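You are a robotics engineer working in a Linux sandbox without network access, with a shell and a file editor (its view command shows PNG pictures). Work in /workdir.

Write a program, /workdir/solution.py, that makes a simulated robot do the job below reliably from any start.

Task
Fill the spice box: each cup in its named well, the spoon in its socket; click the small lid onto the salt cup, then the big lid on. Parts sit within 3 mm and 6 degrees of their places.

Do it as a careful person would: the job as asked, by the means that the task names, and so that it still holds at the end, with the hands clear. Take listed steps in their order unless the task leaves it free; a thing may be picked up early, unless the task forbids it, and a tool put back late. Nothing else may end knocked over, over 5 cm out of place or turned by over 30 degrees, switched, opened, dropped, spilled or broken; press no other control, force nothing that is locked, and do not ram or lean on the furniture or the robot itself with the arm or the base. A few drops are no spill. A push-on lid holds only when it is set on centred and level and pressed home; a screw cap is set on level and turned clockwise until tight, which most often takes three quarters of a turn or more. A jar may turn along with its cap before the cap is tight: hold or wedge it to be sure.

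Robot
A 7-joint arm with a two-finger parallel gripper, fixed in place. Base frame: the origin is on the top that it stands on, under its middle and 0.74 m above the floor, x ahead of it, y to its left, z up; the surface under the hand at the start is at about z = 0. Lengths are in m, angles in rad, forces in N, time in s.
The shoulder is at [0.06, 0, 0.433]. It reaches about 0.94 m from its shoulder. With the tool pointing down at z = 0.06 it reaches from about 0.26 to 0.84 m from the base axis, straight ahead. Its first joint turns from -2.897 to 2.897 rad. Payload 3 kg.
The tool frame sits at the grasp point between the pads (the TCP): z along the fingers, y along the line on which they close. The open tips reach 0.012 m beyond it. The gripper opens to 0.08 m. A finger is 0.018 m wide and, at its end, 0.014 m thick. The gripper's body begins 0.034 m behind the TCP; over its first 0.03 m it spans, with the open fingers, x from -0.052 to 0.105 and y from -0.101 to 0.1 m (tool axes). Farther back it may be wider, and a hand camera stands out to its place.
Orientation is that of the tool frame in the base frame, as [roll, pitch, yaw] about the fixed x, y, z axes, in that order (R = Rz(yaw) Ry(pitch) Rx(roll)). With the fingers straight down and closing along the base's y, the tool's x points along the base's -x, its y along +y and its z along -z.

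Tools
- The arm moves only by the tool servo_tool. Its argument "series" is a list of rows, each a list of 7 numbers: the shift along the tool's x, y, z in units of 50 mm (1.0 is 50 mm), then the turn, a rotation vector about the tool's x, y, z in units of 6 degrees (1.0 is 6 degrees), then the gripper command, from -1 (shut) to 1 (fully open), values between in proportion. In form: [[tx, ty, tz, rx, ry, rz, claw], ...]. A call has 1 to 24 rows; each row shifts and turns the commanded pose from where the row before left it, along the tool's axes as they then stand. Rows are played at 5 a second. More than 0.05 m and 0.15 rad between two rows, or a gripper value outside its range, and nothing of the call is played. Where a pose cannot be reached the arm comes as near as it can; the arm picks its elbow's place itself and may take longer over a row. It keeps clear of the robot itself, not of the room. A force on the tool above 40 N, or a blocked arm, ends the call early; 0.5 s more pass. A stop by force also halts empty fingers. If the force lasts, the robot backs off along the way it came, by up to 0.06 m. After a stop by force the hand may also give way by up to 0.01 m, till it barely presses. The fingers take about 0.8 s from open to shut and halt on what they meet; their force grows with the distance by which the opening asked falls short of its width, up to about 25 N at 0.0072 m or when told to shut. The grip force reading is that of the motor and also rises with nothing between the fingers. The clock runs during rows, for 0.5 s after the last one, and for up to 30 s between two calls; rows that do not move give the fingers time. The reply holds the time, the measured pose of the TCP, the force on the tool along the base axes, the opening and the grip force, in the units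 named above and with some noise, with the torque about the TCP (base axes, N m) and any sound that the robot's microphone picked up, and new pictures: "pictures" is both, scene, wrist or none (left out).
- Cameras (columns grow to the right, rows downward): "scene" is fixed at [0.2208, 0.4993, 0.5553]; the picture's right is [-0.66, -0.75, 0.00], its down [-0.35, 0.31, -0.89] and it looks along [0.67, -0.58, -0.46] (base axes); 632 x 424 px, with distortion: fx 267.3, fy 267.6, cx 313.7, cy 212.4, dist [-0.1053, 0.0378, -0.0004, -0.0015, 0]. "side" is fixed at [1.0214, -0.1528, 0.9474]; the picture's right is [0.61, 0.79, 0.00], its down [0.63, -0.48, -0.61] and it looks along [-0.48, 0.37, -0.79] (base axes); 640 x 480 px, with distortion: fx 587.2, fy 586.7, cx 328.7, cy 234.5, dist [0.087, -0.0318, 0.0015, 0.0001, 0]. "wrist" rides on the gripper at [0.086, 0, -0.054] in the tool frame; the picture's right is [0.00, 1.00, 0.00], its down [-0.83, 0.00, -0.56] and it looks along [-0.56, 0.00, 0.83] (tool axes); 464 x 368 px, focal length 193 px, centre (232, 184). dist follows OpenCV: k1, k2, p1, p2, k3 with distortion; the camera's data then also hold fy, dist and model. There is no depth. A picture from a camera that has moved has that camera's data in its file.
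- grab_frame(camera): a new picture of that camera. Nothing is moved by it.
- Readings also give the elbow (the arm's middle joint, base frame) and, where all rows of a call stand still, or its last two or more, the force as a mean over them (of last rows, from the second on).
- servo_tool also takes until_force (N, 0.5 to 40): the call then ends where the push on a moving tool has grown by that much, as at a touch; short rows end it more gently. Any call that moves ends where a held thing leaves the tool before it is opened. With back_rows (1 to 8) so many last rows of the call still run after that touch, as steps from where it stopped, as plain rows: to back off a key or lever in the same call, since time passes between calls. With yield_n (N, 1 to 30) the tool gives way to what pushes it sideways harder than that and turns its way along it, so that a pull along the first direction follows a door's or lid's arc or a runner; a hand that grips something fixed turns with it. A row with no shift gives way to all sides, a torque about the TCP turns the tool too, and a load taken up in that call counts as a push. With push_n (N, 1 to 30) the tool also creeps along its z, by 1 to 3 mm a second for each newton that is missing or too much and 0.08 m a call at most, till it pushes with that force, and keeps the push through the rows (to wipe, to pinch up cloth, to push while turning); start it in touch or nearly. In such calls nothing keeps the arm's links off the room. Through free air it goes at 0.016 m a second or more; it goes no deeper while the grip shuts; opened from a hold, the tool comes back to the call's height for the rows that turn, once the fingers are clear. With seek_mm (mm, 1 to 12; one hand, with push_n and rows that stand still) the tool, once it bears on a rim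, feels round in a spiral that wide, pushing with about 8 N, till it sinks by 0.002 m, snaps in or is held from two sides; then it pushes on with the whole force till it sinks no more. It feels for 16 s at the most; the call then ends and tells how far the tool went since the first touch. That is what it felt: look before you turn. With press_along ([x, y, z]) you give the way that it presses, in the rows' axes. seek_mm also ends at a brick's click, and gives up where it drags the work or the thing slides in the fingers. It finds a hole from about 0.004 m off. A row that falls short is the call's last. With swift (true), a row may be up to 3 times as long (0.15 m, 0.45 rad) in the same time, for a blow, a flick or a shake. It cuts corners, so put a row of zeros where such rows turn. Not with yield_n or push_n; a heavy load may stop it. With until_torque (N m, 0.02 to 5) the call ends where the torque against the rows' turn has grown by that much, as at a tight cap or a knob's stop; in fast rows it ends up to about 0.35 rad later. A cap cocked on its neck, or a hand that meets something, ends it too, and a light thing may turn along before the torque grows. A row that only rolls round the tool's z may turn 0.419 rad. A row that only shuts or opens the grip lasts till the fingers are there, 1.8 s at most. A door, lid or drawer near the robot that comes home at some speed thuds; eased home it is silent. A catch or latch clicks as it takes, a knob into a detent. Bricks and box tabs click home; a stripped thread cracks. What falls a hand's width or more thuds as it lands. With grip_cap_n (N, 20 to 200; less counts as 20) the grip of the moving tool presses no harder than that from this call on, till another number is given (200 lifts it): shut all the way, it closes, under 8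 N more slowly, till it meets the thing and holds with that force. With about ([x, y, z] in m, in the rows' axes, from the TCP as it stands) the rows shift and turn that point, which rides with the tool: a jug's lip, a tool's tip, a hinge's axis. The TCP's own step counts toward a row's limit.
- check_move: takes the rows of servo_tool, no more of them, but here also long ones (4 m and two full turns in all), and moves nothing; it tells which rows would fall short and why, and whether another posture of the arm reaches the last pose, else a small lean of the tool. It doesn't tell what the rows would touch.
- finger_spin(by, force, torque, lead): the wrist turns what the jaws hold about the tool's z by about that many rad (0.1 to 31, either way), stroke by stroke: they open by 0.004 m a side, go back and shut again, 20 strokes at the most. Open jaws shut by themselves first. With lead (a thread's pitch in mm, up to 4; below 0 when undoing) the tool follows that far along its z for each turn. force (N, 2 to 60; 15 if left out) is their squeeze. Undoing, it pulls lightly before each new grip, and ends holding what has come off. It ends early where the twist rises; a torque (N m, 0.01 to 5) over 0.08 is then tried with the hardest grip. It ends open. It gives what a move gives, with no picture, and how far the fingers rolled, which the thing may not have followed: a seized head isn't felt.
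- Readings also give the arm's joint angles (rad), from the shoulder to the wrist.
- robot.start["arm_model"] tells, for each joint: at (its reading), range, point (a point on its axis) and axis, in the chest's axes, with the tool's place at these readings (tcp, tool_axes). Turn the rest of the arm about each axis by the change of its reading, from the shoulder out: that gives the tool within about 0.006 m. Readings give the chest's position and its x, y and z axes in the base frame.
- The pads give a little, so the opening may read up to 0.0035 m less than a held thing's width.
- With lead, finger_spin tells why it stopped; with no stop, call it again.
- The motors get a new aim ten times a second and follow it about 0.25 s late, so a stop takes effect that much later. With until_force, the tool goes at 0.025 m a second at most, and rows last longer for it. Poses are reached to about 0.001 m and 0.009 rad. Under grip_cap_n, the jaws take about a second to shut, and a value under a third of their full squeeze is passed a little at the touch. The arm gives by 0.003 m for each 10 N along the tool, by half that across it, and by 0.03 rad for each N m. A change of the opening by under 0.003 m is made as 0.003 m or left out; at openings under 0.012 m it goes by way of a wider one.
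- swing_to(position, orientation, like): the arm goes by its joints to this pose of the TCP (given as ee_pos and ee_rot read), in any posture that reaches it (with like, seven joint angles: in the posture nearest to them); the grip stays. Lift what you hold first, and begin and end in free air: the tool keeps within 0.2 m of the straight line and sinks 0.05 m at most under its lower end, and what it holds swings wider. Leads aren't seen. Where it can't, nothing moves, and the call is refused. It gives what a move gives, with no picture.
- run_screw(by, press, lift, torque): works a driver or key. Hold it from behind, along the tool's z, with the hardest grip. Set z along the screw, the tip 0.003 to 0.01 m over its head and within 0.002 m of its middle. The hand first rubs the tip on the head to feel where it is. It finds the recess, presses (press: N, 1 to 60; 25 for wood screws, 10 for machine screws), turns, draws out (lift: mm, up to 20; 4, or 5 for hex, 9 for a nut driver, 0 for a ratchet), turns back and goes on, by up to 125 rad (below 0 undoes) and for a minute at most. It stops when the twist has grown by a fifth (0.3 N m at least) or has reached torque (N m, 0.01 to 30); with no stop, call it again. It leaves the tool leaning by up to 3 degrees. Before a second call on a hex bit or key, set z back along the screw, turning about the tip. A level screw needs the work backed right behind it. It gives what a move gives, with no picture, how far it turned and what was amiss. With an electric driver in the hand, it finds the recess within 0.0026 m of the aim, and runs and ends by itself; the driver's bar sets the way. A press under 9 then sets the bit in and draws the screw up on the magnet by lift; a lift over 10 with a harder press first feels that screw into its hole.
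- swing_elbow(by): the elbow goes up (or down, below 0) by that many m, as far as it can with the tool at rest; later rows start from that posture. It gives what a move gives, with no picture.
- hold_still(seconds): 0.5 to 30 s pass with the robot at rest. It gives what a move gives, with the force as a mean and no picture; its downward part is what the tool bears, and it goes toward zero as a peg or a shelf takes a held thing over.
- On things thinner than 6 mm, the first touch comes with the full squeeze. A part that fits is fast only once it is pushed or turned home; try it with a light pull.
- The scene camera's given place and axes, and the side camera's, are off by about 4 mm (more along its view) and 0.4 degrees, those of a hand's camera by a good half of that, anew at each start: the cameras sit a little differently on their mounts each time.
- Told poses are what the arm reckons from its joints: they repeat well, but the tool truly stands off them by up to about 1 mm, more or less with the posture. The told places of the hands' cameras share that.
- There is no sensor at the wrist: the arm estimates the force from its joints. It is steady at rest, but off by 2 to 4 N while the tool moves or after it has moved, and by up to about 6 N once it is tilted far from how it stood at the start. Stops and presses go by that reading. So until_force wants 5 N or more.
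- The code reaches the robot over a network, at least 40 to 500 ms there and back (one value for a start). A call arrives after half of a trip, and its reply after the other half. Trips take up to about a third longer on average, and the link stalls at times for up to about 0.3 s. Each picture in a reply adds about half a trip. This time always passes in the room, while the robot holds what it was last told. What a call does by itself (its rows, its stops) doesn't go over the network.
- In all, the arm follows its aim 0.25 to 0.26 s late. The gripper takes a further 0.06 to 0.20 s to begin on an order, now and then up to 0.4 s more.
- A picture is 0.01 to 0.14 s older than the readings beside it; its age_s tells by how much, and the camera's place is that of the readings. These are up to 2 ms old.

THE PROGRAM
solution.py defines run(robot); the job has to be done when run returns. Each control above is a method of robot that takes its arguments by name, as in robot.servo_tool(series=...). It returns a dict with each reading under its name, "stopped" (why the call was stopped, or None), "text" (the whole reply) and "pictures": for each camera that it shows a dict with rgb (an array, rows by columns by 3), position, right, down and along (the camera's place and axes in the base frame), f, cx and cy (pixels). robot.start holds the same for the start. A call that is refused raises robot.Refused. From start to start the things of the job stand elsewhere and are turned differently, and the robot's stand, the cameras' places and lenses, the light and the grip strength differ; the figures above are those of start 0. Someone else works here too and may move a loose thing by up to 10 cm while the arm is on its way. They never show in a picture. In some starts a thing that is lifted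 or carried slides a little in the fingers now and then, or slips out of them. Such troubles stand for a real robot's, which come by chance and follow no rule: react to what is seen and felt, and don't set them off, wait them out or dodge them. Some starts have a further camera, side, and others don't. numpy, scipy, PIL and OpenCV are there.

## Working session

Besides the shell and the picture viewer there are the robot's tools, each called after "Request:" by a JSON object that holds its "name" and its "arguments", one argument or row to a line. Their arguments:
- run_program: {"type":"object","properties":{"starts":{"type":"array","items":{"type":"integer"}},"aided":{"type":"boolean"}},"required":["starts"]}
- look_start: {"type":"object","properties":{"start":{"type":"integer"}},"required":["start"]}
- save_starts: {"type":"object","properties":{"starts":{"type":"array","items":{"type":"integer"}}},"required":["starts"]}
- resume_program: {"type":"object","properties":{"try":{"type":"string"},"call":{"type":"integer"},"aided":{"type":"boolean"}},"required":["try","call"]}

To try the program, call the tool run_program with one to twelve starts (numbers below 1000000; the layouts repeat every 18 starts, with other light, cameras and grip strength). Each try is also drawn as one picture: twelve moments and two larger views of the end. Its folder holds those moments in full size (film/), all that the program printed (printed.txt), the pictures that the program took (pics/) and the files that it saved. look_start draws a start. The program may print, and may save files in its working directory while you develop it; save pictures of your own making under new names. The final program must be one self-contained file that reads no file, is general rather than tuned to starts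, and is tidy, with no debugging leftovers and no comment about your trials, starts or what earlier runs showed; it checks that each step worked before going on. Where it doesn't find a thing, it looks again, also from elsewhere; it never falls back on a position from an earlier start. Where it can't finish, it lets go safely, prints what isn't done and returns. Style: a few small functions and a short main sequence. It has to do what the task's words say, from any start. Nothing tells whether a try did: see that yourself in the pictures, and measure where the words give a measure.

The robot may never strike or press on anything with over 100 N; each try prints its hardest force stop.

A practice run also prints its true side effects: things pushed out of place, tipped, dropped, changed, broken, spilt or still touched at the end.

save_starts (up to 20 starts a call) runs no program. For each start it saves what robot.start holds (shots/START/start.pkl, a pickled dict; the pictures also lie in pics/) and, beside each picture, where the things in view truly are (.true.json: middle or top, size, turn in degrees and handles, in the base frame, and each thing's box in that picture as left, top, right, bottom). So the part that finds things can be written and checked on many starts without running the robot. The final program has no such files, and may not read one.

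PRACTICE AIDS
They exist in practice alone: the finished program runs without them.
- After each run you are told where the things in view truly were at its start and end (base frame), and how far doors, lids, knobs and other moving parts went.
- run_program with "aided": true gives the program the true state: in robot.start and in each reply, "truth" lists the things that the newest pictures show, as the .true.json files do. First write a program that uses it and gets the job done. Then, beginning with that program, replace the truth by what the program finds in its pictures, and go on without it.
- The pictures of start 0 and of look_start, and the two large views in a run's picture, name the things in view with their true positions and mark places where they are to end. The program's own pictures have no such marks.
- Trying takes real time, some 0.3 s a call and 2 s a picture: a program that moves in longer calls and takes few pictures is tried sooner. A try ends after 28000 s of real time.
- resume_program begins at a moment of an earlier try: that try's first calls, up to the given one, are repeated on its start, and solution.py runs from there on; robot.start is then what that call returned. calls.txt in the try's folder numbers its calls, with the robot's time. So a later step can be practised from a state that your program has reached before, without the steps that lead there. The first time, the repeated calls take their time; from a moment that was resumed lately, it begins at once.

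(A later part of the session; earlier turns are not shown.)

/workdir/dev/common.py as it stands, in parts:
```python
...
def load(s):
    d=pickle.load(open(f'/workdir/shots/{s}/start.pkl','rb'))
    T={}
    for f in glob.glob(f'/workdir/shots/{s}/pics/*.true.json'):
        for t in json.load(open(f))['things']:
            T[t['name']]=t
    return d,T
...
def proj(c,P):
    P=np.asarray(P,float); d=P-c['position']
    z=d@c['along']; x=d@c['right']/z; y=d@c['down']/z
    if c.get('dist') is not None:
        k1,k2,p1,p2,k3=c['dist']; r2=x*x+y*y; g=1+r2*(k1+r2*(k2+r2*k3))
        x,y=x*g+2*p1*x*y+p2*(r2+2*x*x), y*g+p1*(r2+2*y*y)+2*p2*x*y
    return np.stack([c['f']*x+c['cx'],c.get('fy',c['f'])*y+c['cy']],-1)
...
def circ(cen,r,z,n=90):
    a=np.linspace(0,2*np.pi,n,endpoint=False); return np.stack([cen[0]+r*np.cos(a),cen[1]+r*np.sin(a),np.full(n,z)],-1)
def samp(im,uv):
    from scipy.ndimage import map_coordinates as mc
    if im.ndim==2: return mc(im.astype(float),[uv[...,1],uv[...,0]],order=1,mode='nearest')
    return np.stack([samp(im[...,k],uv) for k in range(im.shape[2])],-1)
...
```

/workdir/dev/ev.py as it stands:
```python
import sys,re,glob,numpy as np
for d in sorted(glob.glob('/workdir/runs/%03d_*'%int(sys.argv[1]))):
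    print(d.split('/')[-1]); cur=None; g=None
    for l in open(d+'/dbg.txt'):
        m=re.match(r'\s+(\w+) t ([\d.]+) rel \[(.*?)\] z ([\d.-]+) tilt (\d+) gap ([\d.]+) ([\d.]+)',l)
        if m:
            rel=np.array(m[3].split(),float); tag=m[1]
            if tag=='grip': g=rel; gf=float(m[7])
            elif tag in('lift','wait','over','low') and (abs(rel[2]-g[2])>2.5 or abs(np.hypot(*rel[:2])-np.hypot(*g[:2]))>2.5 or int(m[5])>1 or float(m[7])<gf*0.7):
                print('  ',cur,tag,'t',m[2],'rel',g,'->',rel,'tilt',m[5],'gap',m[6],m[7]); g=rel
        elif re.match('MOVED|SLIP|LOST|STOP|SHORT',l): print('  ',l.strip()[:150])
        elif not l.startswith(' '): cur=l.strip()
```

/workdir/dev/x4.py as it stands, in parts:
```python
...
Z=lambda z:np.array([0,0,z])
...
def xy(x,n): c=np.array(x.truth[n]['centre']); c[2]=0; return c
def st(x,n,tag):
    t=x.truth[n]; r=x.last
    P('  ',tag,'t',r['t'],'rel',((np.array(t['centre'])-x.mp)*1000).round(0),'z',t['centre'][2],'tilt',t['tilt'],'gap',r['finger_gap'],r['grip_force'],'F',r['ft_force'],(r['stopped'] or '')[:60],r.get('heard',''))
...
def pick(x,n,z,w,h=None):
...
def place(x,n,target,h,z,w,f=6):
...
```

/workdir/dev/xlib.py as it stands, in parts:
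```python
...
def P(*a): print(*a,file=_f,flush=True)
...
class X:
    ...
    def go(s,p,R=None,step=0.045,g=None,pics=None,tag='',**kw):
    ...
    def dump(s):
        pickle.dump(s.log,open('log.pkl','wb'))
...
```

```bash
cd /workdir/dev; python3 ev.py 7 | head -90
```

```text
007_start10
   STOP stopped in row 4: the held thing left the tool; the commanded pose is now the measured one
   chilli cup lift t 129.1 rel [ -1.  -0. -19.] -> [ -5.  -4. -89.] tilt 0 gap 0.0281 0.1
   SLIP at lift chilli cup [0.262, -0.115, 0.026] 0 [ 0.267 -0.111  0.   ]
007_start22
   MOVED blue tray [0.314, -0.048, 0.014] [0.195, 0.46, -0.313] 87.0 90.0 t 34.2 tcp [0.2475 0.3562 0.1155]
   MOVED blue tray [0.195, 0.46, -0.313] [0.314, -0.048, 0.014] 90.0 87.0 t 44.9 tcp [ 0.3543 -0.191   0.1304]
   SHORT [ 0.268 -0.015  0.13 ] [0.245  0.0885 0.1311] chest axes: [[1.0, 0.0, 0.0], [0.0, 1.0, 0.0], [0.0, 0.0, 1.0]]
   SHORT [ 0.268 -0.015  0.045] [0.2447 0.0876 0.13  ] chest axes: [[1.0, 0.0, 0.0], [0.0, 1.0, 0.0], [0.0, 0.0, 1.0]]
   lentils cup lift t 71.3 rel [  23. -102. -104.] -> [ -1.   0. -89.] tilt 0 gap 0.0 29.9
   SLIP at lift lentils cup [0.268, -0.015, 0.026] 0 [ 0.268 -0.015  0.   ]
   SHORT [ 0.268 -0.015  0.045] [ 0.2683 -0.0152  0.1211] chest axes: [[1.0, 0.0, 0.0], [0.0, 1.0, 0.0], [0.0, 0.0, 1.0]]
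   SLIP at lift lentils cup [0.268, -0.015, 0.026] 0 [ 0.268 -0.015  0.   ]
   SHORT [ 0.268 -0.015  0.045] [ 0.2694 -0.0146  0.1188] chest axes: [[1.0, 0.0, 0.0], [0.0, 1.0, 0.0], [0.0, 0.0, 1.0]]
   SLIP at lift lentils cup [0.268, -0.015, 0.026] 0 [ 0.268 -0.015  0.   ]
   SHORT [ 0.268 -0.015  0.045] [ 0.269  -0.0154  0.1177] chest axes: [[1.0, 0.0, 0.0], [0.0, 1.0, 0.0], [0.0, 0.0, 1.0]]
   SLIP at lift lentils cup [0.268, -0.015, 0.026] 0 [ 0.268 -0.015  0.   ]
   SHORT [0.2409 0.2241 0.039 ] [0.2431 0.224  0.064 ] chest axes: [[1.0, 0.0, 0.0], [0.0, 1.0, 0.0], [0.0, 0.0, 1.0]]
   SHORT [0.1588 0.2948 0.048 ] [0.1591 0.2949 0.07  ] chest axes: [[1.0, 0.0, 0.0], [0.0, 1.0, 0.0], [0.0, 0.0, 1.0]]
   MOVED blue tray [0.314, -0.048, 0.014] [0.195, 0.46, -0.313] 87.0 90.0 t 198.3 tcp [0.3018 0.5811 0.0431]
   MOVED blue tray [0.195, 0.46, -0.313] [0.314, -0.048, 0.014] 90.0 87.0 t 204.8 tcp [0.2434 0.2913 0.1151]
007_start23
   SHORT [0.267 0.025 0.045] [0.2688 0.0254 0.1214] chest axes: [[1.0, 0.0, 0.0], [0.0, 1.0, 0.0], [0.0, 0.0, 1.0]]
   fennel cup lift t 94.4 rel [ -2.  -0. -95.] -> [ -2.  -0. -90.] tilt 0 gap 0.0 18.4
   SLIP at lift fennel cup [0.267, 0.025, 0.026] 0 [0.267 0.025 0.   ]
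   SHORT [0.267 0.025 0.045] [0.2691 0.0253 0.1221] chest axes: [[1.0, 0.0, 0.0], [0.0, 1.0, 0.0], [0.0, 0.0, 1.0]]
   fennel cup lift t 103.0 rel [ -2.  -0. -96.] -> [ -1.  -0. -89.] tilt 0 gap 0.0 16.9
   SLIP at lift fennel cup [0.267, 0.025, 0.026] 0 [0.267 0.025 0.   ]
   SHORT [0.267 0.025 0.045] [0.2692 0.025  0.1218] chest axes: [[1.0, 0.0, 0.0], [0.0, 1.0, 0.0], [0.0, 0.0, 1.0]]
   fennel cup lift t 111.7 rel [ -2.   0. -96.] -> [ -2.   0. -89.] tilt 0 gap 0.0 21.2
   SLIP at lift fennel cup [0.267, 0.025, 0.026] 0 [0.267 0.025 0.   ]
   SHORT [0.267 0.025 0.045] [0.2692 0.0251 0.1128] chest axes: [[1.0, 0.0, 0.0], [0.0, 1.0, 0.0], [0.0, 0.0, 1.0]]
   SLIP at lift fennel cup [0.267, 0.025, 0.026] 0 [0.267 0.025 0.   ]
   big lid over t 219.3 rel [ -0.   1. -19.] -> [  0.   0. -23.] tilt 0 gap 0.031 26.6
007_start25
007_start26
   MOVED blue tray [0.605, 0.329, -0.313] [0.339, -0.106, 0.014] 45.0 45.0 t 49.7 tcp [ 0.2736 -0.2383  0.1296]
   MOVED blue tray [0.339, -0.106, 0.014] [0.605, 0.329, -0.313] 45.0 45.0 t 214.0 tcp [0.7294 0.3248 0.0434]
   MOVED blue tray [0.605, 0.329, -0.313] [0.339, -0.106, 0.014] 45.0 45.0 t 220.6 tcp [0.5616 0.1422 0.1149]
007_start28
   MOVED salt cup [0.334, -0.179, 0.026] [0.323, -0.151, 0.026] 45.0 51.0 t 7.1 tcp [ 0.3337 -0.1787  0.0448]
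   salt cup lift t 16.6 rel [  0.   0. -19.] -> [  1.   1. -90.] tilt 0 gap 0.0469 0.1
   salt cup wait t 17.4 rel [  1.   1. -90.] -> [  0.   1. -89.] tilt 0 gap 0.0 24.9
   SLIP at lift salt cup [0.323, -0.15, 0.026] 0 [ 0.323 -0.151  0.   ]
   MOVED blue tray [0.605, 0.329, -0.313] [0.339, -0.106, 0.014] 45.0 45.0 t 68.3 tcp [ 0.2732 -0.2393  0.1291]
   SHORT [0.5112 0.0925 0.115 ] [0.5114 0.0919 0.127 ] chest axes: [[1.0, 0.0001, 0.0], [-0.0001, 1.0, 0.0], [0.0, 0.0, 1.0]]
   MOVED blue tray [0.339, -0.106, 0.014] [0.605, 0.329, -0.313] 45.0 45.0 t 234.0 tcp [0.7949 0.31   0.0447]
   MOVED blue tray [0.605, 0.329, -0.313] [0.339, -0.106, 0.014] 45.0 45.0 t 241.9 tcp [0.5575 0.1387 0.1153]
007_start33
   SHORT [0.267 0.025 0.045] [0.2683 0.0254 0.1218] chest axes: [[1.0, 0.0, 0.0], [0.0, 1.0, 0.0], [0.0, 0.0, 1.0]]
   fennel cup lift t 91.7 rel [ -1.  -0. -96.] -> [ -1.  -0. -90.] tilt 0 gap 0.0 27.8
   SLIP at lift fennel cup [0.267, 0.025, 0.026] 0 [0.267 0.025 0.   ]
   STOP stopped in row 5: the force on the tool passed its limit at 40 N (the readings are from after the stop); the commanded pose is now the measured o
   chilli cup lift t 122.7 rel [  8.  28. -27.] -> [  9.  24. -33.] tilt 14 gap 0.0008 38.8
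   chilli cup wait t 123.8 rel [  9.  24. -33.] -> [  9.  24. -33.] tilt 14 gap 0.0008 39.3
   SLIP at lift chilli cup [0.276, 0.133, 0.081] 14 [0.267 0.11  0.   ]
   LOST {'name': 'chilli cup', 'centre': [0.276, 0.133, 0.081], 'size': [0.054, 0.054, 0.044], 'yaw': 162.0, 'tilt': 14, 'foot_top_z': [0.053, 0.109]}
   MOVED chilli cup [0.276, 0.133, 0.081] [0.301, 0.143, 0.026] 162.0 165.0 t 127.2 tcp [0.363  0.1938 0.128 ]
   SHORT [0.3166 0.526  0.115 ] [0.3355 0.3798 0.1115] stops so far: 1, the hardest at 40 N
   SHORT [0.3161 0.5258 0.072 ] [0.3325 0.3962 0.1059] stops so far: 1, the hardest at 40 N
   SHORT [0.3194 0.4999 0.0524] [0.3283 0.4159 0.0934] stops so far: 1, the hardest at 40 N
   SHORT [0.328  0.4184 0.1522] [0.3273 0.4178 0.1011] stops so far: 1, the hardest at 40 N
   SHORT [0.315 0.33  0.13 ] [0.3134 0.3278 0.1183] stops so far: 1, the hardest at 40 N
   SHORT [0.174  0.4905 0.115 ] [0.2493 0.4028 0.1137] stops so far: 1, the hardest at 40 N
   spice spoon over t 153.7 rel [  0.  -0. -20.] -> [  1.   0. -21.] tilt 2 gap 0.0042 39.1
   SHORT [0.1733 0.4903 0.081 ] [0.2    0.4572 0.0913] stops so far: 1, the hardest at 40 N
   spice spoon low t 155.4 rel [  1.   0. -21.] -> [  1.   1. -20.] tilt 2 gap 0.0042 39.3
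   SHORT [0.1915 0.4678 0.1374] [0.19   0.4665 0.0968] stops so far: 1, the hardest at 40 N
   SHORT [0.19   0.4665 0.13  ] [0.1898 0.4651 0.108 ] stops so far: 1, the hardest at 40 N
   MOVED spice spoon [0.207, 0.474, 0.052] [0.202, 0.46, 0.042] 142.0 149.0 t 164.5 tcp [0.3665 0.2793 0.1186]
   STOP stopped in row 6: the force on the tool passed its limit at 40 N (the readings are from after the stop); the commanded pose is now the measured o
   SHORT [0.261 0.493 0.115] [0.3044 0.403  0.1147] stops so far: 2, the hardest at 40 N
   MOVED cumin cup [0.328, 0.418, 0.076] [0.319, 0.46, 0.028] 107.0 127.0 t 172.9 tcp [0.3044 0.403  0.1147]
   SHORT [0.2614 0.494  0.089 ] [0.2918 0.4245 0.1074] stops so far: 2, the hardest at 40 N
   SHORT [0.2614 0.494  0.056 ] [0.2771 0.4555 0.082 ] stops so far: 2, the hardest at 40 N
   SHORT [0.2771 0.4555 0.141 ] [0.2758 0.4545 0.0998] stops so far: 2, the hardest at 40 N
   SHORT [0.289 0.76  0.13 ] [0.2767 0.5051 0.1184] stops so far: 2, the hardest at 40 N
   SHORT [0.289 0.76  0.043] [0.2768 0.5131 0.1156] stops so far: 2, the hardest at 40 N
   SHORT [0.289 0.76  0.115] [0.2762 0.5207 0.1143] stops so far: 2, the hardest at 40 N
   big lid lift t 188.7 rel [ 12. 247. -92.] -> [ 13. 239. -90.] tilt 0 gap 0.0 30.3
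   SLIP at lift big lid [0.289, 0.76, 0.024] 0 [0.289 0.76  0.   ]
   SHORT [0.289 0.76  0.13 ] [0.2761 0.5289 0.1285] stops so far: 2, the hardest at 40 N
   SHORT [0.289 0.76  0.043] [0.2759 0.5357 0.125 ] stops so far: 2, the hardest at 40 N
   SHORT [0.289 0.76  0.115] [0.2757 0.5437 0.1241] stops so far: 2, the hardest at 40 N
   big lid lift t 196.8 rel [  13.  224. -101.] -> [  13.  216. -100.] tilt 0 gap 0.0 30.3
   SLIP at lift big lid [0.289, 0.76, 0.024] 0 [0.289 0.76  0.   ]
   SHORT [0.289 0.76  0.13 ] [0.2765 0.5637 0.1296] stops so far: 2, the hardest at 40 N
   SHORT [0.289 0.76  0.043] [0.2765 0.571  0.1246] stops so far: 2, the hardest at 40 N
   SHORT [0.289 0.76  0.115] [0.2763 0.5783 0.123 ] stops so far: 2, the hardest at 40 N
   big lid lift t 204.1 rel [  12.  189. -100.] -> [ 13. 182. -99.] tilt 0 gap 0.0 28.4
```

```bash
cd /workdir/dev; python3 ev.py 7 | sed -n '/start5/,$p' | cut -c1-130 | head -14; tail -22 ../runs/007_start26/dbg.txt | grep -vE "MOVED|wait|lift|over" | cut -c1-200
cat > x5.py <<'E'
def run(robot):
    x=X(robot)
    def inbox(r,a):
        a=np.radians(a+x.truth['spice box']['yaw']); return xy(x,'spice box')+r*np.array([np.cos(a),np.sin(a),0])
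    def trial(n,target,z,offs,f=6):
        for off in offs:
            p=target(); o=np.array([*off,0])/1000
            x.go(p+o+Z(z+0.03),step=0.02); b0=xy(x,'spice box')
            x.go(p+o+Z(z-0.006),step=0.004,until_force=f); st(x,n,'off %s'%off); P('        box shift',(xy(x,'spice box')-b0)*1000, 'off',(xy(x,n)-target())*1000)
            x.go(x.p+Z(0.03),step=0.02)
    try:
        n='salt cup'; pick(x,n,0.045,0.068,0.); x.go(inbox(0,0)+Z(.115))
        trial(n,lambda:inbox(0,0),0.047,[[1.5,0],[0,-1.5],[-2.2,0],[0,2.2],[3,0],[0,-3],[0,4]])
        x.go(x.p+Z(.04)); place(x,n,lambda:inbox(0,0),None,0.047,0.059)
        n='spice spoon'; pick(x,n,0.052,0.03,np.radians(x.truth[n]['yaw'])); x.go(inbox(0.086,90)+Z(.115))
        trial(n,lambda:inbox(0.086,90),0.056,[[0,0],[1.2,0],[-1.2,0],[0,1.2],[0,-1.2],[0,2],[0,-2],[2,0],[-2,0]],5)
        x.go(x.p+Z(.04)); place(x,n,lambda:inbox(0.086,90),None,0.056,0.010,5)
        n='small lid'; pick(x,n,0.028,0.04); x.go(inbox(0,0)+Z(.115))
        trial(n,lambda:xy(x,'salt cup'),0.066,[[0,4],[0,-3],[0,2]])
        x.go(x.p+Z(.04)); place(x,n,lambda:xy(x,'salt cup'),None,0.064,0.04)
        n='big lid'; pick(x,n,0.043,0.06); x.go(inbox(0,0)+Z(.13))
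        trial(n,lambda:inbox(0,0),0.089,[[0,6],[0,-4.5],[0,3.5],[0,-2.5]])
    finally:
        x.dump()
E
cat xlib.py <(sed '/^def run/,$d' x4.py) x5.py > ../solution.py
```

```text
007_start5
   SHORT [0.267 0.025 0.045] [0.2698 0.0257 0.1138] chest axes: [[1.0, 0.0, 0.0], [0.0, 1.0, 0.0], [0.0, 0.0, 1.0]]
   SLIP at lift fennel cup [0.267, 0.025, 0.026] 0 [0.267 0.025 0.   ]
   SHORT [0.267 0.025 0.045] [0.2692 0.025  0.1131] chest axes: [[1.0, 0.0, 0.0], [0.0, 1.0, 0.0], [0.0, 0.0, 1.0]]
   SLIP at lift fennel cup [0.267, 0.025, 0.026] 0 [0.267 0.025 0.   ]
   SHORT [0.267 0.025 0.045] [0.2699 0.0252 0.113 ] chest axes: [[1.0, 0.0, 0.0], [0.0, 1.0, 0.0], [0.0, 0.0, 1.0]]
   SLIP at lift fennel cup [0.267, 0.025, 0.026] 0 [0.267 0.025 0.   ]
   SHORT [0.2608 0.4393 0.115 ] [0.2608 0.4184 0.1189] chest axes: [[1.0, 0.0001, 0.0], [-0.0001, 1.0, 0.0], [0.0, 0.0, 1.0]]
   fennel cup low t 121.7 rel [ -2.   0. -24.] -> [  0. -13. -17.] tilt 50 gap 0.0533 25.4
   SHORT [0.2606 0.4407 0.1222] [0.2599 0.4384 0.1008] chest axes: [[1.0, 0.0, 0.0], [0.0, 1.0, 0.0], [0.0, 0.0, 1.0]]
   SHORT [0.267 0.11  0.13 ] [0.2655 0.1079 0.1147] chest axes: [[1.0, -0.0001, 0.0001], [0.0001, 1.0, 0.0], [-0.0001, 0.0, 1.0]]
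   in t 179.3 rel [  0.   0. -21.] z 0.041 tilt 1 gap 0.0045 31.9 F [-0.2, -1.0, 0.1] stopped in row 6: the force on the tool changed by as much a 
   END [0.506, 0.207, 0.034] 0 target [0.5066 0.2059 0.    ]
small lid
   grip t 192.2 rel [  2.   0. -13.] z 0.015 tilt 0 gap 0.0144 32.6 F [0.6, 0.1, 1.7]  
   low t 200.2 rel [  1.   1. -13.] z 0.076 tilt 0 gap 0.0144 32.2 F [1.0, -0.9, 1.8]  
   in t 202.4 rel [  1.   2. -14.] z 0.053 tilt 0 gap 0.0144 32.1 F [1.4, -1.1, 0.3] stopped in row 7: the force on the tool changed by as much a snap
   press t 204.0 rel [  1.   1. -13.] z 0.053 tilt 0 gap 0.0144 32.4 F [-2.6, -3.5, 17.8]  
   END [0.563, 0.142, 0.053] 0 target [0.563 0.142 0.   ]
big lid
   grip t 215.4 rel [ -0.   2. -19.] z 0.024 tilt 0 gap 0.031 32.0 F [-0.6, -0.9, 1.3]  
   low t 221.6 rel [  0.   2. -19.] z 0.091 tilt 0 gap 0.031 32.0 F [0.8, -0.9, 0.5]  
   in t 223.9 rel [  0.   1. -19.] z 0.068 tilt 0 gap 0.031 31.9 F [0.4, -2.6, -2.5] stopped in row 7: the force on the tool changed by as much a snap
   press t 225.5 rel [  0.   1. -19.] z 0.068 tilt 0 gap 0.031 31.9 F [-7.4, -4.3, 16.0]  
   END [0.562, 0.142, 0.068] 0 target [0.562 0.142 0.   ]
```

Request:
{"name": "run_program", "arguments": {
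  "starts": [25],
  "aided": true
}}

```text
start 25: the program ran to its end; ended at 162 s after 121 calls; force stops 0; side effects: spice lid is still touched; picture: runs/008_start25/film.png
truly, at the start (base frame, m): spice box middle [0.505, -0.258, 0.027], turned -1.0 degrees; salt cup middle [0.093, -0.358, 0.026], turned -2.0 degrees; turmeric cup middle [0.267, -0.269, 0.026], turned -2.0 degrees; mustard cup middle [0.008, -0.355, 0.026], turned -2.0 degrees; lentils cup middle [0.182, -0.266, 0.026], turned -2.0 degrees; fennel cup middle [0.012, -0.259, 0.026], turned -2.0 degrees; chilli cup middle [0.097, -0.262, 0.026], turned -2.0 degrees; cumin cup middle [0.178, -0.362, 0.026], turned -2.0 degrees; spice spoon middle [0.315, -0.319, 0.032], turned -2.0 degrees; small lid middle [0.263, -0.367, 0.015], turned -2.0 degrees; big lid middle [0.77, -0.272, 0.024], turned -9.0 degrees; blue tray middle [0.15, -0.312, 0.014], turned -2.0 degrees
truly, at the end (base frame, m): spice box middle [0.504, -0.258, 0.027], turned -2.0 degrees; salt cup middle [0.505, -0.258, 0.028], turned -2.0 degrees; turmeric cup middle [0.267, -0.269, 0.026], turned -2.0 degrees; mustard cup middle [0.008, -0.354, 0.026], turned -2.0 degrees; lentils cup middle [0.182, -0.266, 0.026], turned -2.0 degrees; fennel cup middle [0.012, -0.259, 0.026], turned -2.0 degrees; chilli cup middle [0.097, -0.262, 0.026], turned -2.0 degrees; cumin cup middle [0.178, -0.362, 0.026], turned -2.0 degrees; spice spoon middle [0.508, -0.173, 0.034], turned -2.0 degrees; small lid middle [0.505, -0.258, 0.053], turned -1.0 degrees; big lid middle [0.504, -0.259, 0.1], turned -9.0 degrees; blue tray middle [0.15, -0.312, 0.014], turned -2.0 degrees
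```

```bash
cd /workdir/runs; grep -vE "grip|wait|lift|over|low" 008*/dbg.txt | sed 's/stopped in row.*as w/TOUCH/' | cut -c1-150
```

```text
   off [1.5, 0] t 16.5 rel [  0.   0. -19.] z 0.038 tilt 0 gap 0.0533 35.6 F [-1.6, -0.9, 0.9] stopped in row 7: the force on the tool changed by as m
        box shift [0. 0. 0.] off [2. 1. 0.]
   off [0, -1.5] t 20.5 rel [  1.   0. -19.] z 0.037 tilt 0 gap 0.0533 36.3 F [1.2, -0.6, 1.3] stopped in row 7: the force on the tool changed by as m
        box shift [0. 0. 0.] off [ 1. -1.  0.]
   off [-2.2, 0] t 24.9 rel [  1.  -0. -19.] z 0.028 tilt 0 gap 0.0533 35.8 F [0.6, -1.0, 1.9] stopped in row 9: the force on the tool changed by as m
        box shift [-1.  0.  0.] off [0. 0. 0.]
   off [0, 2.2] t 28.9 rel [  0.  -0. -19.] z 0.038 tilt 0 gap 0.0533 35.8 F [1.1, -1.1, 0.2] stopped in row 7: the force on the tool changed by as mu
        box shift [0. 0. 0.] off [1. 2. 0.]
   off [3, 0] t 32.7 rel [  0.   0. -19.] z 0.039 tilt 0 gap 0.0533 36.1 F [0.1, -1.5, 0.9] stopped in row 6: the force on the tool changed by as much
        box shift [0. 0. 0.] off [3. 0. 0.]
   off [0, -3] t 36.5 rel [  1.   0. -19.] z 0.039 tilt 0 gap 0.0533 35.9 F [-1.2, -0.1, 0.6] stopped in row 7: the force on the tool changed by as mu
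        box shift [0. 0. 0.] off [ 1. -2.  0.]
   off [0, 4] t 40.3 rel [  1.  -0. -19.] z 0.04 tilt 1 gap 0.0533 35.6 F [0.0, -0.6, 0.6] stopped in row 6: the force on the tool changed by as much 
        box shift [0. 0. 0.] off [1. 4. 0.]
   in t 46.4 rel [  1.  -0. -19.] z 0.028 tilt 0 gap 0.0533 35.6 F [-0.1, -2.1, 1.5] stopped in row 7: the force on the tool changed by as much a 
   END [0.504, -0.257, 0.028] 0 target [ 0.504 -0.258  0.   ]
   off [0, 0] t 62.4 rel [  0.   0. -20.] z 0.046 tilt 1 gap 0.0044 36.1 F [-0.3, -0.4, 1.6] stopped in row 7: the force on the tool changed by as muc
        box shift [0. 0. 0.] off [0.4991 1.0131 0.    ]
   off [1.2, 0] t 65.6 rel [  0.   0. -21.] z 0.06 tilt 1 gap 0.0044 35.9 F [0.4, -0.2, 0.4] stopped in row 3: the force on the tool changed by as muc
        box shift [0. 0. 0.] off [1.4991 1.0131 0.    ]
   off [-1.2, 0] t 69.7 rel [  0.  -0. -20.] z 0.046 tilt 1 gap 0.0044 36.3 F [-0.2, 0.0, 2.9] stopped in row 7: the force on the tool changed by as m
        box shift [0. 0. 0.] off [-0.5009  0.0131  0.    ]
   off [0, 1.2] t 73.5 rel [  1.  -0. -20.] z 0.046 tilt 1 gap 0.0044 36.1 F [1.4, -1.2, 0.4] stopped in row 7: the force on the tool changed by as mu
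        box shift [0. 0. 0.] off [0.4991 1.0131 0.    ]
   off [0, -1.2] t 77.0 rel [  1.  -1. -21.] z 0.054 tilt 1 gap 0.0044 35.8 F [0.3, 0.5, 0.3] stopped in row 5: the force on the tool changed by as mu
        box shift [0. 0. 0.] off [ 0.4991 -0.9869  0.    ]
   off [0, 2] t 80.9 rel [  0.  -0. -20.] z 0.046 tilt 1 gap 0.0044 35.9 F [0.8, -1.7, 1.9] stopped in row 7: the force on the tool changed by as much
        box shift [0. 1. 0.] off [0.4991 1.0131 0.    ]
   off [0, -2] t 84.8 rel [  0.  -0. -20.] z 0.046 tilt 1 gap 0.0044 36.1 F [-1.8, 1.5, 1.1] stopped in row 7: the force on the tool changed by as muc
        box shift [0. 0. 0.] off [ 0.4991 -0.9869  0.    ]
   off [2, 0] t 88.7 rel [  0.   0. -20.] z 0.046 tilt 1 gap 0.0044 36.0 F [0.1, -0.7, 0.2] stopped in row 7: the force on the tool changed by as much
        box shift [1. 0. 0.] off [-0.0014  1.0524  0.    ]
   off [-2, 0] t 92.7 rel [  1.  -1. -20.] z 0.046 tilt 1 gap 0.0044 35.8 F [-0.1, -2.4, 1.0] stopped in row 7: the force on the tool changed by as mu
        box shift [0. 0. 0.] off [-1.0014  0.0524  0.    ]
   in t 98.1 rel [  1.   0. -20.] z 0.046 tilt 1 gap 0.0044 36.3 F [-0.1, -0.6, 3.1] stopped in row 5: the force on the tool changed by as much a 
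   END [0.508, -0.172, 0.034] 0 target [ 0.508  -0.1721  0.    ]
   off [0, 4] t 115.3 rel [  0.   0. -13.] z 0.06 tilt 1 gap 0.0146 35.9 F [-0.8, -0.2, 0.4] stopped in row 8: the force on the tool changed by as muc
        box shift [0. 0. 0.] off [-1.  5.  0.]
   off [0, -3] t 119.5 rel [ -0.  -0. -13.] z 0.059 tilt 4 gap 0.0146 35.8 F [-0.8, 0.3, -0.9] stopped in row 8: the force on the tool changed by as m
        box shift [0. 0. 0.] off [ 0. -1.  0.]
   off [0, 2] t 123.5 rel [ -0.  -0. -13.] z 0.061 tilt 3 gap 0.0146 36.8 F [0.2, -0.8, -0.7] stopped in row 8: the force on the tool changed by as mu
        box shift [0. 0. 0.] off [0. 2. 0.]
   in t 129.3 rel [  0.   0. -13.] z 0.053 tilt 0 gap 0.0146 35.9 F [-1.4, -1.0, -0.1] stopped in row 7: the force on the tool changed by as much a sn
   press t 130.8 rel [ -0.  -0. -12.] z 0.053 tilt 0 gap 0.0146 36.1 F [-4.4, 1.0, 16.4]  
   END [0.505, -0.257, 0.053] 0 target [ 0.505 -0.257  0.   ]
   off [0, 6] t 147.9 rel [ -0.   0. -19.] z 0.078 tilt 0 gap 0.0309 36.2 F [1.2, -1.1, -1.5] stopped in row 7: the force on the tool changed by as mu
        box shift [0. 0. 0.] off [0. 7. 0.]
   off [0, -4.5] t 152.0 rel [ -0.   0. -19.] z 0.078 tilt 1 gap 0.0309 35.9 F [-0.1, -0.1, -2.0] stopped in row 8: the force on the tool changed by a
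        box shift [0. 0. 0.] off [ 0. -3.  0.]
   off [0, 3.5] t 156.1 rel [  0.   0. -19.] z 0.078 tilt 0 gap 0.0309 36.1 F [1.1, -1.1, -0.8] stopped in row 8: the force on the tool changed by as 
        box shift [0. 0. 0.] off [0. 4. 0.]
   off [0, -2.5] t 160.6 rel [ -0.  -0. -18.] z 0.07 tilt 0 gap 0.0309 36.1 F [1.5, -1.0, 1.0] stopped in row 9: the force on the tool changed by as m
        box shift [-1.  0.  0.] off [ 0. -1.  0.]
```

```bash
cd /workdir/dev; cat > col.py <<'E'
from common import *
import collections
S=list(range(36))+[1000,54321]
ANG=dict(turmeric=0,mustard=60,lentils=120,fennel=180,chilli=240,cumin=300)
def feat(c,cen,r,z):
    P=np.vstack([circ(cen,r*k,z,16) for k in (0.3,0.65,1)]); uv=proj(c,P)
    h,w=c['rgb'].shape[:2]
    if (uv<2).any() or (uv[:,0]>w-3).any() or (uv[:,1]>(235 if w==464 else h-3)).any(): return None
    m=np.log(np.median(samp(c['rgb'],uv),0)+6)
    return np.array([m[0]-m[1],m[1]-m[2],m.mean()])
F=collections.defaultdict(list)
for s in S:
    d,T=load(s)
    for cam,c in d['pictures'].items():
        vis=[t['name'] for t in json.load(open(f'/workdir/shots/{s}/pics/000_{cam}.true.json'))['things']]
        for n,t in T.items():
            if 'cup' in n and n in vis:
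                f=feat(c,t['centre'],0.016,0.048)
                if f is not None: F[cam,'cup',n[:-4]].append(f)
        b=T['spice box']
        if cam=='wrist' or cam=='scene':
          for n,a in list(ANG.items())+[('salt',0)]:
            a=np.radians(a+b['yaw']); p=np.array(b['centre'][:2])+0.067*(n!='salt')*np.array([np.cos(a),np.sin(a)])
            q=p+(c['position'][:2]-p)*0.048/c['position'][2]
            if np.linalg.norm(q-b['centre'][:2])>0.085: continue
            f=feat(c,p,0.016,0.006)
            if f is not None: F[cam,'lab',n].append(f)
for k in sorted(F):
    if k[0]=='side': continue
    a=np.array(F[k]); print(k,len(a),np.median(a,0).round(2),'p5',np.percentile(a,5,0).round(2),'p95',np.percentile(a,95,0).round(2))
E
python3 col.py
```

```text
('scene', 'cup', 'chilli') 38 [0.81 0.12 4.03] p5 [0.76 0.06 3.79] p95 [0.96 0.17 4.34]
('scene', 'cup', 'cumin') 38 [0.22 0.29 4.12] p5 [0.17 0.23 3.92] p95 [0.27 0.37 4.39]
('scene', 'cup', 'fennel') 38 [-0.07  0.48  4.34] p5 [-0.12  0.4   4.13] p95 [-0.01  0.59  4.6 ]
('scene', 'cup', 'lentils') 38 [0.53 0.47 4.35] p5 [0.47 0.4  4.11] p95 [0.58 0.59 4.62]
('scene', 'cup', 'mustard') 38 [0.1  0.05 3.78] p5 [ 0.03 -0.01  3.52] p95 [0.21 0.15 4.04]
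('scene', 'cup', 'salt') 38 [0.03 0.06 4.88] p5 [-0.02  0.02  4.71] p95 [0.07 0.12 5.1 ]
('scene', 'cup', 'turmeric') 38 [0.34 0.91 4.28] p5 [0.29 0.78 4.04] p95 [0.41 1.15 4.57]
('scene', 'lab', 'chilli') 24 [0.66 0.09 4.27] p5 [0.5  0.02 3.97] p95 [0.84 0.19 4.55]
('scene', 'lab', 'cumin') 32 [0.17 0.2  4.17] p5 [0.11 0.1  3.99] p95 [0.27 0.27 4.5 ]
('scene', 'lab', 'fennel') 28 [-0.1   0.45  4.44] p5 [-0.14  0.35  4.24] p95 [-0.06  0.55  4.67]
('scene', 'lab', 'lentils') 25 [0.56 0.48 4.5 ] p5 [0.46 0.33 4.11] p95 [0.61 0.61 4.69]
('scene', 'lab', 'mustard') 28 [0.05 0.06 3.91] p5 [-0.02  0.    3.5 ] p95 [0.12 0.11 4.38]
('scene', 'lab', 'salt') 38 [0.02 0.05 5.09] p5 [-0.02  0.01  4.72] p95 [0.06 0.1  5.31]
('scene', 'lab', 'turmeric') 37 [0.34 0.92 4.53] p5 [0.23 0.41 4.2 ] p95 [0.4  1.34 4.71]
('wrist', 'cup', 'chilli') 8 [0.85 0.22 3.95] p5 [0.75 0.07 3.8 ] p95 [1.1  0.34 4.18]
('wrist', 'cup', 'cumin') 26 [0.24 0.28 4.1 ] p5 [0.16 0.24 4.  ] p95 [0.28 0.48 4.36]
('wrist', 'cup', 'fennel') 2 [-0.08  0.47  4.42] p5 [-0.12  0.44  4.35] p95 [-0.03  0.51  4.48]
('wrist', 'cup', 'lentils') 15 [0.54 0.52 4.37] p5 [0.47 0.42 4.17] p95 [0.6  0.71 4.48]
('wrist', 'cup', 'mustard') 4 [0.04 0.01 3.95] p5 [ 0.02 -0.01  3.86] p95 [0.15 0.07 4.04]
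('wrist', 'cup', 'salt') 15 [0.02 0.06 4.96] p5 [-0.03  0.02  4.81] p95 [0.07 0.11 5.04]
('wrist', 'cup', 'turmeric') 21 [0.36 0.94 4.32] p5 [0.31 0.81 4.18] p95 [0.39 1.25 4.45]
('wrist', 'lab', 'chilli') 18 [0.66 0.1  4.32] p5 [0.49 0.04 4.  ] p95 [0.87 0.19 4.54]
('wrist', 'lab', 'cumin') 22 [0.19 0.22 4.13] p5 [0.11 0.11 3.75] p95 [0.3  0.37 4.45]
('wrist', 'lab', 'fennel') 14 [-0.1   0.44  4.53] p5 [-0.17  0.34  4.19] p95 [-0.07  0.53  4.64]
('wrist', 'lab', 'lentils') 12 [0.63 0.61 4.42] p5 [0.58 0.46 4.16] p95 [0.67 0.75 4.63]
('wrist', 'lab', 'mustard') 15 [0.06 0.07 3.67] p5 [ 0.   -0.    3.37] p95 [0.1  0.14 3.91]
('wrist', 'lab', 'salt') 22 [0.01 0.04 5.17] p5 [-0.03  0.01  4.94] p95 [0.04 0.09 5.28]
('wrist', 'lab', 'turmeric') 19 [0.36 1.31 4.39] p5 [0.32 0.94 4.12] p95 [0.42 1.54 4.6 ]
```

```bash
cd /workdir; ls; ls dev runs; cat dev/common.py; cat dev/xlib.py
```

```text
dev
pics
runs
shots
solution.py
start0
viz
dev:
col.py
common.py
ev.py
m1.py
m2.py
x1.py
x2.py
x3.py
x4.py
x5.py
xlib.py

runs:
003_start5
004_start5
005_start5
006_start10
006_start5
006_start7
006_start8
007_start10
007_start22
007_start23
007_start25
007_start26
007_start28
007_start33
007_start5
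008_start25
import pickle,json,os,glob
import numpy as np, cv2
def load(s):
    d=pickle.load(open(f'/workdir/shots/{s}/start.pkl','rb'))
    T={}
    for f in glob.glob(f'/workdir/shots/{s}/pics/*.true.json'):
        for t in json.load(open(f))['things']:
            T[t['name']]=t
    return d,T
def mont(ims,cols,pad=2):
    h=max(i.shape[0] for i in ims); w=max(i.shape[1] for i in ims)
    rows=(len(ims)+cols-1)//cols
    M=np.zeros((rows*(h+pad),cols*(w+pad),3),np.uint8)
    for k,i in enumerate(ims):
        if i.ndim==2: i=np.dstack([i]*3)
        r,c=divmod(k,cols); M[r*(h+pad):r*(h+pad)+i.shape[0],c*(w+pad):c*(w+pad)+i.shape[1]]=i
    return M
def save(name,im):
    cv2.imwrite('/workdir/viz/'+name+'.png',im[...,::-1] if im.ndim==3 else im)
def rlog(run): return pickle.load(open(glob.glob(f'/workdir/runs/{run:03d}_*/log.pkl')[0],'rb'))
def up(im,k): return cv2.resize(im,None,fx=k,fy=k,interpolation=cv2.INTER_CUBIC)
def proj(c,P):
    P=np.asarray(P,float); d=P-c['position']
    z=d@c['along']; x=d@c['right']/z; y=d@c['down']/z
    if c.get('dist') is not None:
        k1,k2,p1,p2,k3=c['dist']; r2=x*x+y*y; g=1+r2*(k1+r2*(k2+r2*k3))
        x,y=x*g+2*p1*x*y+p2*(r2+2*x*x), y*g+p1*(r2+2*y*y)+2*p2*x*y
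    return np.stack([c['f']*x+c['cx'],c.get('fy',c['f'])*y+c['cy']],-1)
def ray(c,u,v):
    p=np.array([[[u,v]]],float)
    K=np.array([[c['f'],0,c['cx']],[0,c.get('fy',c['f']),c['cy']],[0,0,1]])
    x,y=cv2.undistortPoints(p,K,np.array(c.get('dist',np.zeros(5)),float))[0,0]
    d=x*c['right']+y*c['down']+c['along']; return d/np.linalg.norm(d)
def onz(c,u,v,z):
    d=ray(c,u,v); return c['position']+d*(z-c['position'][2])/d[2]
def tri(obs):
    A=np.zeros((3,3));b=np.zeros(3)
    for c,u,v in obs:
        d=ray(c,u,v);M=np.eye(3)-np.outer(d,d);A+=M;b+=M@c['position']
    return np.linalg.solve(A,b)
def top(c,cen,z,half,res):
    g=np.arange(-half,half,res); X,Y=np.meshgrid(cen[0]+g,cen[1]-g)
    uv=proj(c,np.dstack([X,Y,np.full_like(X,z)])).astype(np.float32)
    return cv2.remap(c['rgb'],uv[...,0],uv[...,1],cv2.INTER_CUBIC)
def circ(cen,r,z,n=90):
    a=np.linspace(0,2*np.pi,n,endpoint=False); return np.stack([cen[0]+r*np.cos(a),cen[1]+r*np.sin(a),np.full(n,z)],-1)
def samp(im,uv):
    from scipy.ndimage import map_coordinates as mc
    if im.ndim==2: return mc(im.astype(float),[uv[...,1],uv[...,0]],order=1,mode='nearest')
    return np.stack([samp(im[...,k],uv) for k in range(im.shape[2])],-1)
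np.set_printoptions(precision=4,suppress=True,linewidth=200)
import pickle
import numpy as np, cv2
from scipy.spatial.transform import Rotation as Rot
np.set_printoptions(precision=4,suppress=True,linewidth=200)
_f=open('dbg.txt','w')
def P(*a): print(*a,file=_f,flush=True)
def tool_rot(heading,tilt=0.0):
    R0=np.array([[-1.,0,0],[0,1,0],[0,0,-1]])
    return Rot.from_euler('z',heading).as_matrix()@Rot.from_euler('y',-tilt).as_matrix()@R0
class X:
    def __init__(s,robot):
        s.r=robot; s.last=robot.start; s.g=1.0; s.log=[]; s.truth={}
        s.take(robot.start); s.p,s.R=s.mp,s.mR
    def take(s,rep,tag=''):
        s.last=rep; s.mp=np.array(rep['ee_pos']); s.mR=Rot.from_euler('xyz',rep['ee_rot']).as_matrix()
        for t in rep.get('truth',[]): s.truth[t['name']]=t
        if rep.get('pictures'): s.log.append(dict(tag=tag,**rep))
        return rep
    def rows(s,p,R,step=0.045,turn=0.14):
        rv=Rot.from_matrix(s.R.T@R).as_rotvec()
        n=max(1,int(np.ceil(max(np.linalg.norm(p-s.p)/step,np.linalg.norm(rv)/turn))))
        out=[];Rc=s.R;poses=[]
        for i in range(n):
            out.append([*(Rc.T@(p-s.p)/n/0.05),*(rv/n/np.radians(6)),s.g])
            Rc=Rc@Rot.from_rotvec(rv/n).as_matrix(); poses.append((s.p+(p-s.p)*(i+1)/n,Rc))
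        return [[float(v) for v in r] for r in out],poses
    def say(s,tag,rep):
        extra=[l for l in rep['text'].split('\n') if not l.startswith(('t:','ee_','ft_','finger_gap','grip_force','joint','elbow','chest'))]
        P(tag,'t',rep['t'],'p',s.mp,'err',((s.mp-s.p)*1000).round(1),'F',rep['ft_force'],'gap',rep['finger_gap'],rep['grip_force'],' | '.join(e[:170] for e in extra).replace('the force on the tool changed by as much as was asked; the commanded pose now lies on the row\'s line, as far along as the tool got','TOUCH'))
    def go(s,p,R=None,step=0.045,g=None,pics=None,tag='',**kw):
        p=np.array(p,float); R=s.R if R is None else R
        if g is not None: s.g=g
        while True:
            rows,poses=s.rows(p,R,step); p0=s.p
            more=len(rows)>24
            a=dict(series=rows[:24],**kw)
            if pics and not more: a['pictures']=pics
            rep=s.take(s.r.servo_tool(**a),tag)
            s.p,s.R=poses[:24][-1]
            if rep['stopped']:
                if 'line' in rep['stopped']:
                    d=(p-p0)/max(1e-9,np.linalg.norm(p-p0)); s.p=p0+d*(d@(s.mp-p0))
                else: s.p,s.R=s.mp,s.mR; P('STOP',rep['stopped'])
            elif np.linalg.norm(s.p-s.mp)>0.012: P('SHORT',s.p,s.mp,rep['text'].split('\n')[-1]); s.p,s.R=s.mp,s.mR
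            if not more or rep['stopped']: break
        if tag: s.say(tag,rep)
        return rep
    def grip(s,g,n=1,pics=None,tag='',**kw):
        s.g=g
        a=dict(series=[[0,0,0,0,0,0,g]]*n,**kw)
        if pics: a['pictures']=pics
        rep=s.take(s.r.servo_tool(**a),tag)
        if tag: s.say(tag,rep)
        return rep
    def tr(s,*names):
        s.take(dict(s.last,**s.r.grab_frame(camera='side')),'truth')
        for n in names:
            t=s.truth[n]; P('   TRUTH',n,t['centre'],t['yaw'],t['tilt'],t['foot_top_z'])
    def dump(s):
        pickle.dump(s.log,open('log.pkl','wb'))
def G(w): return w/0.04-1
```

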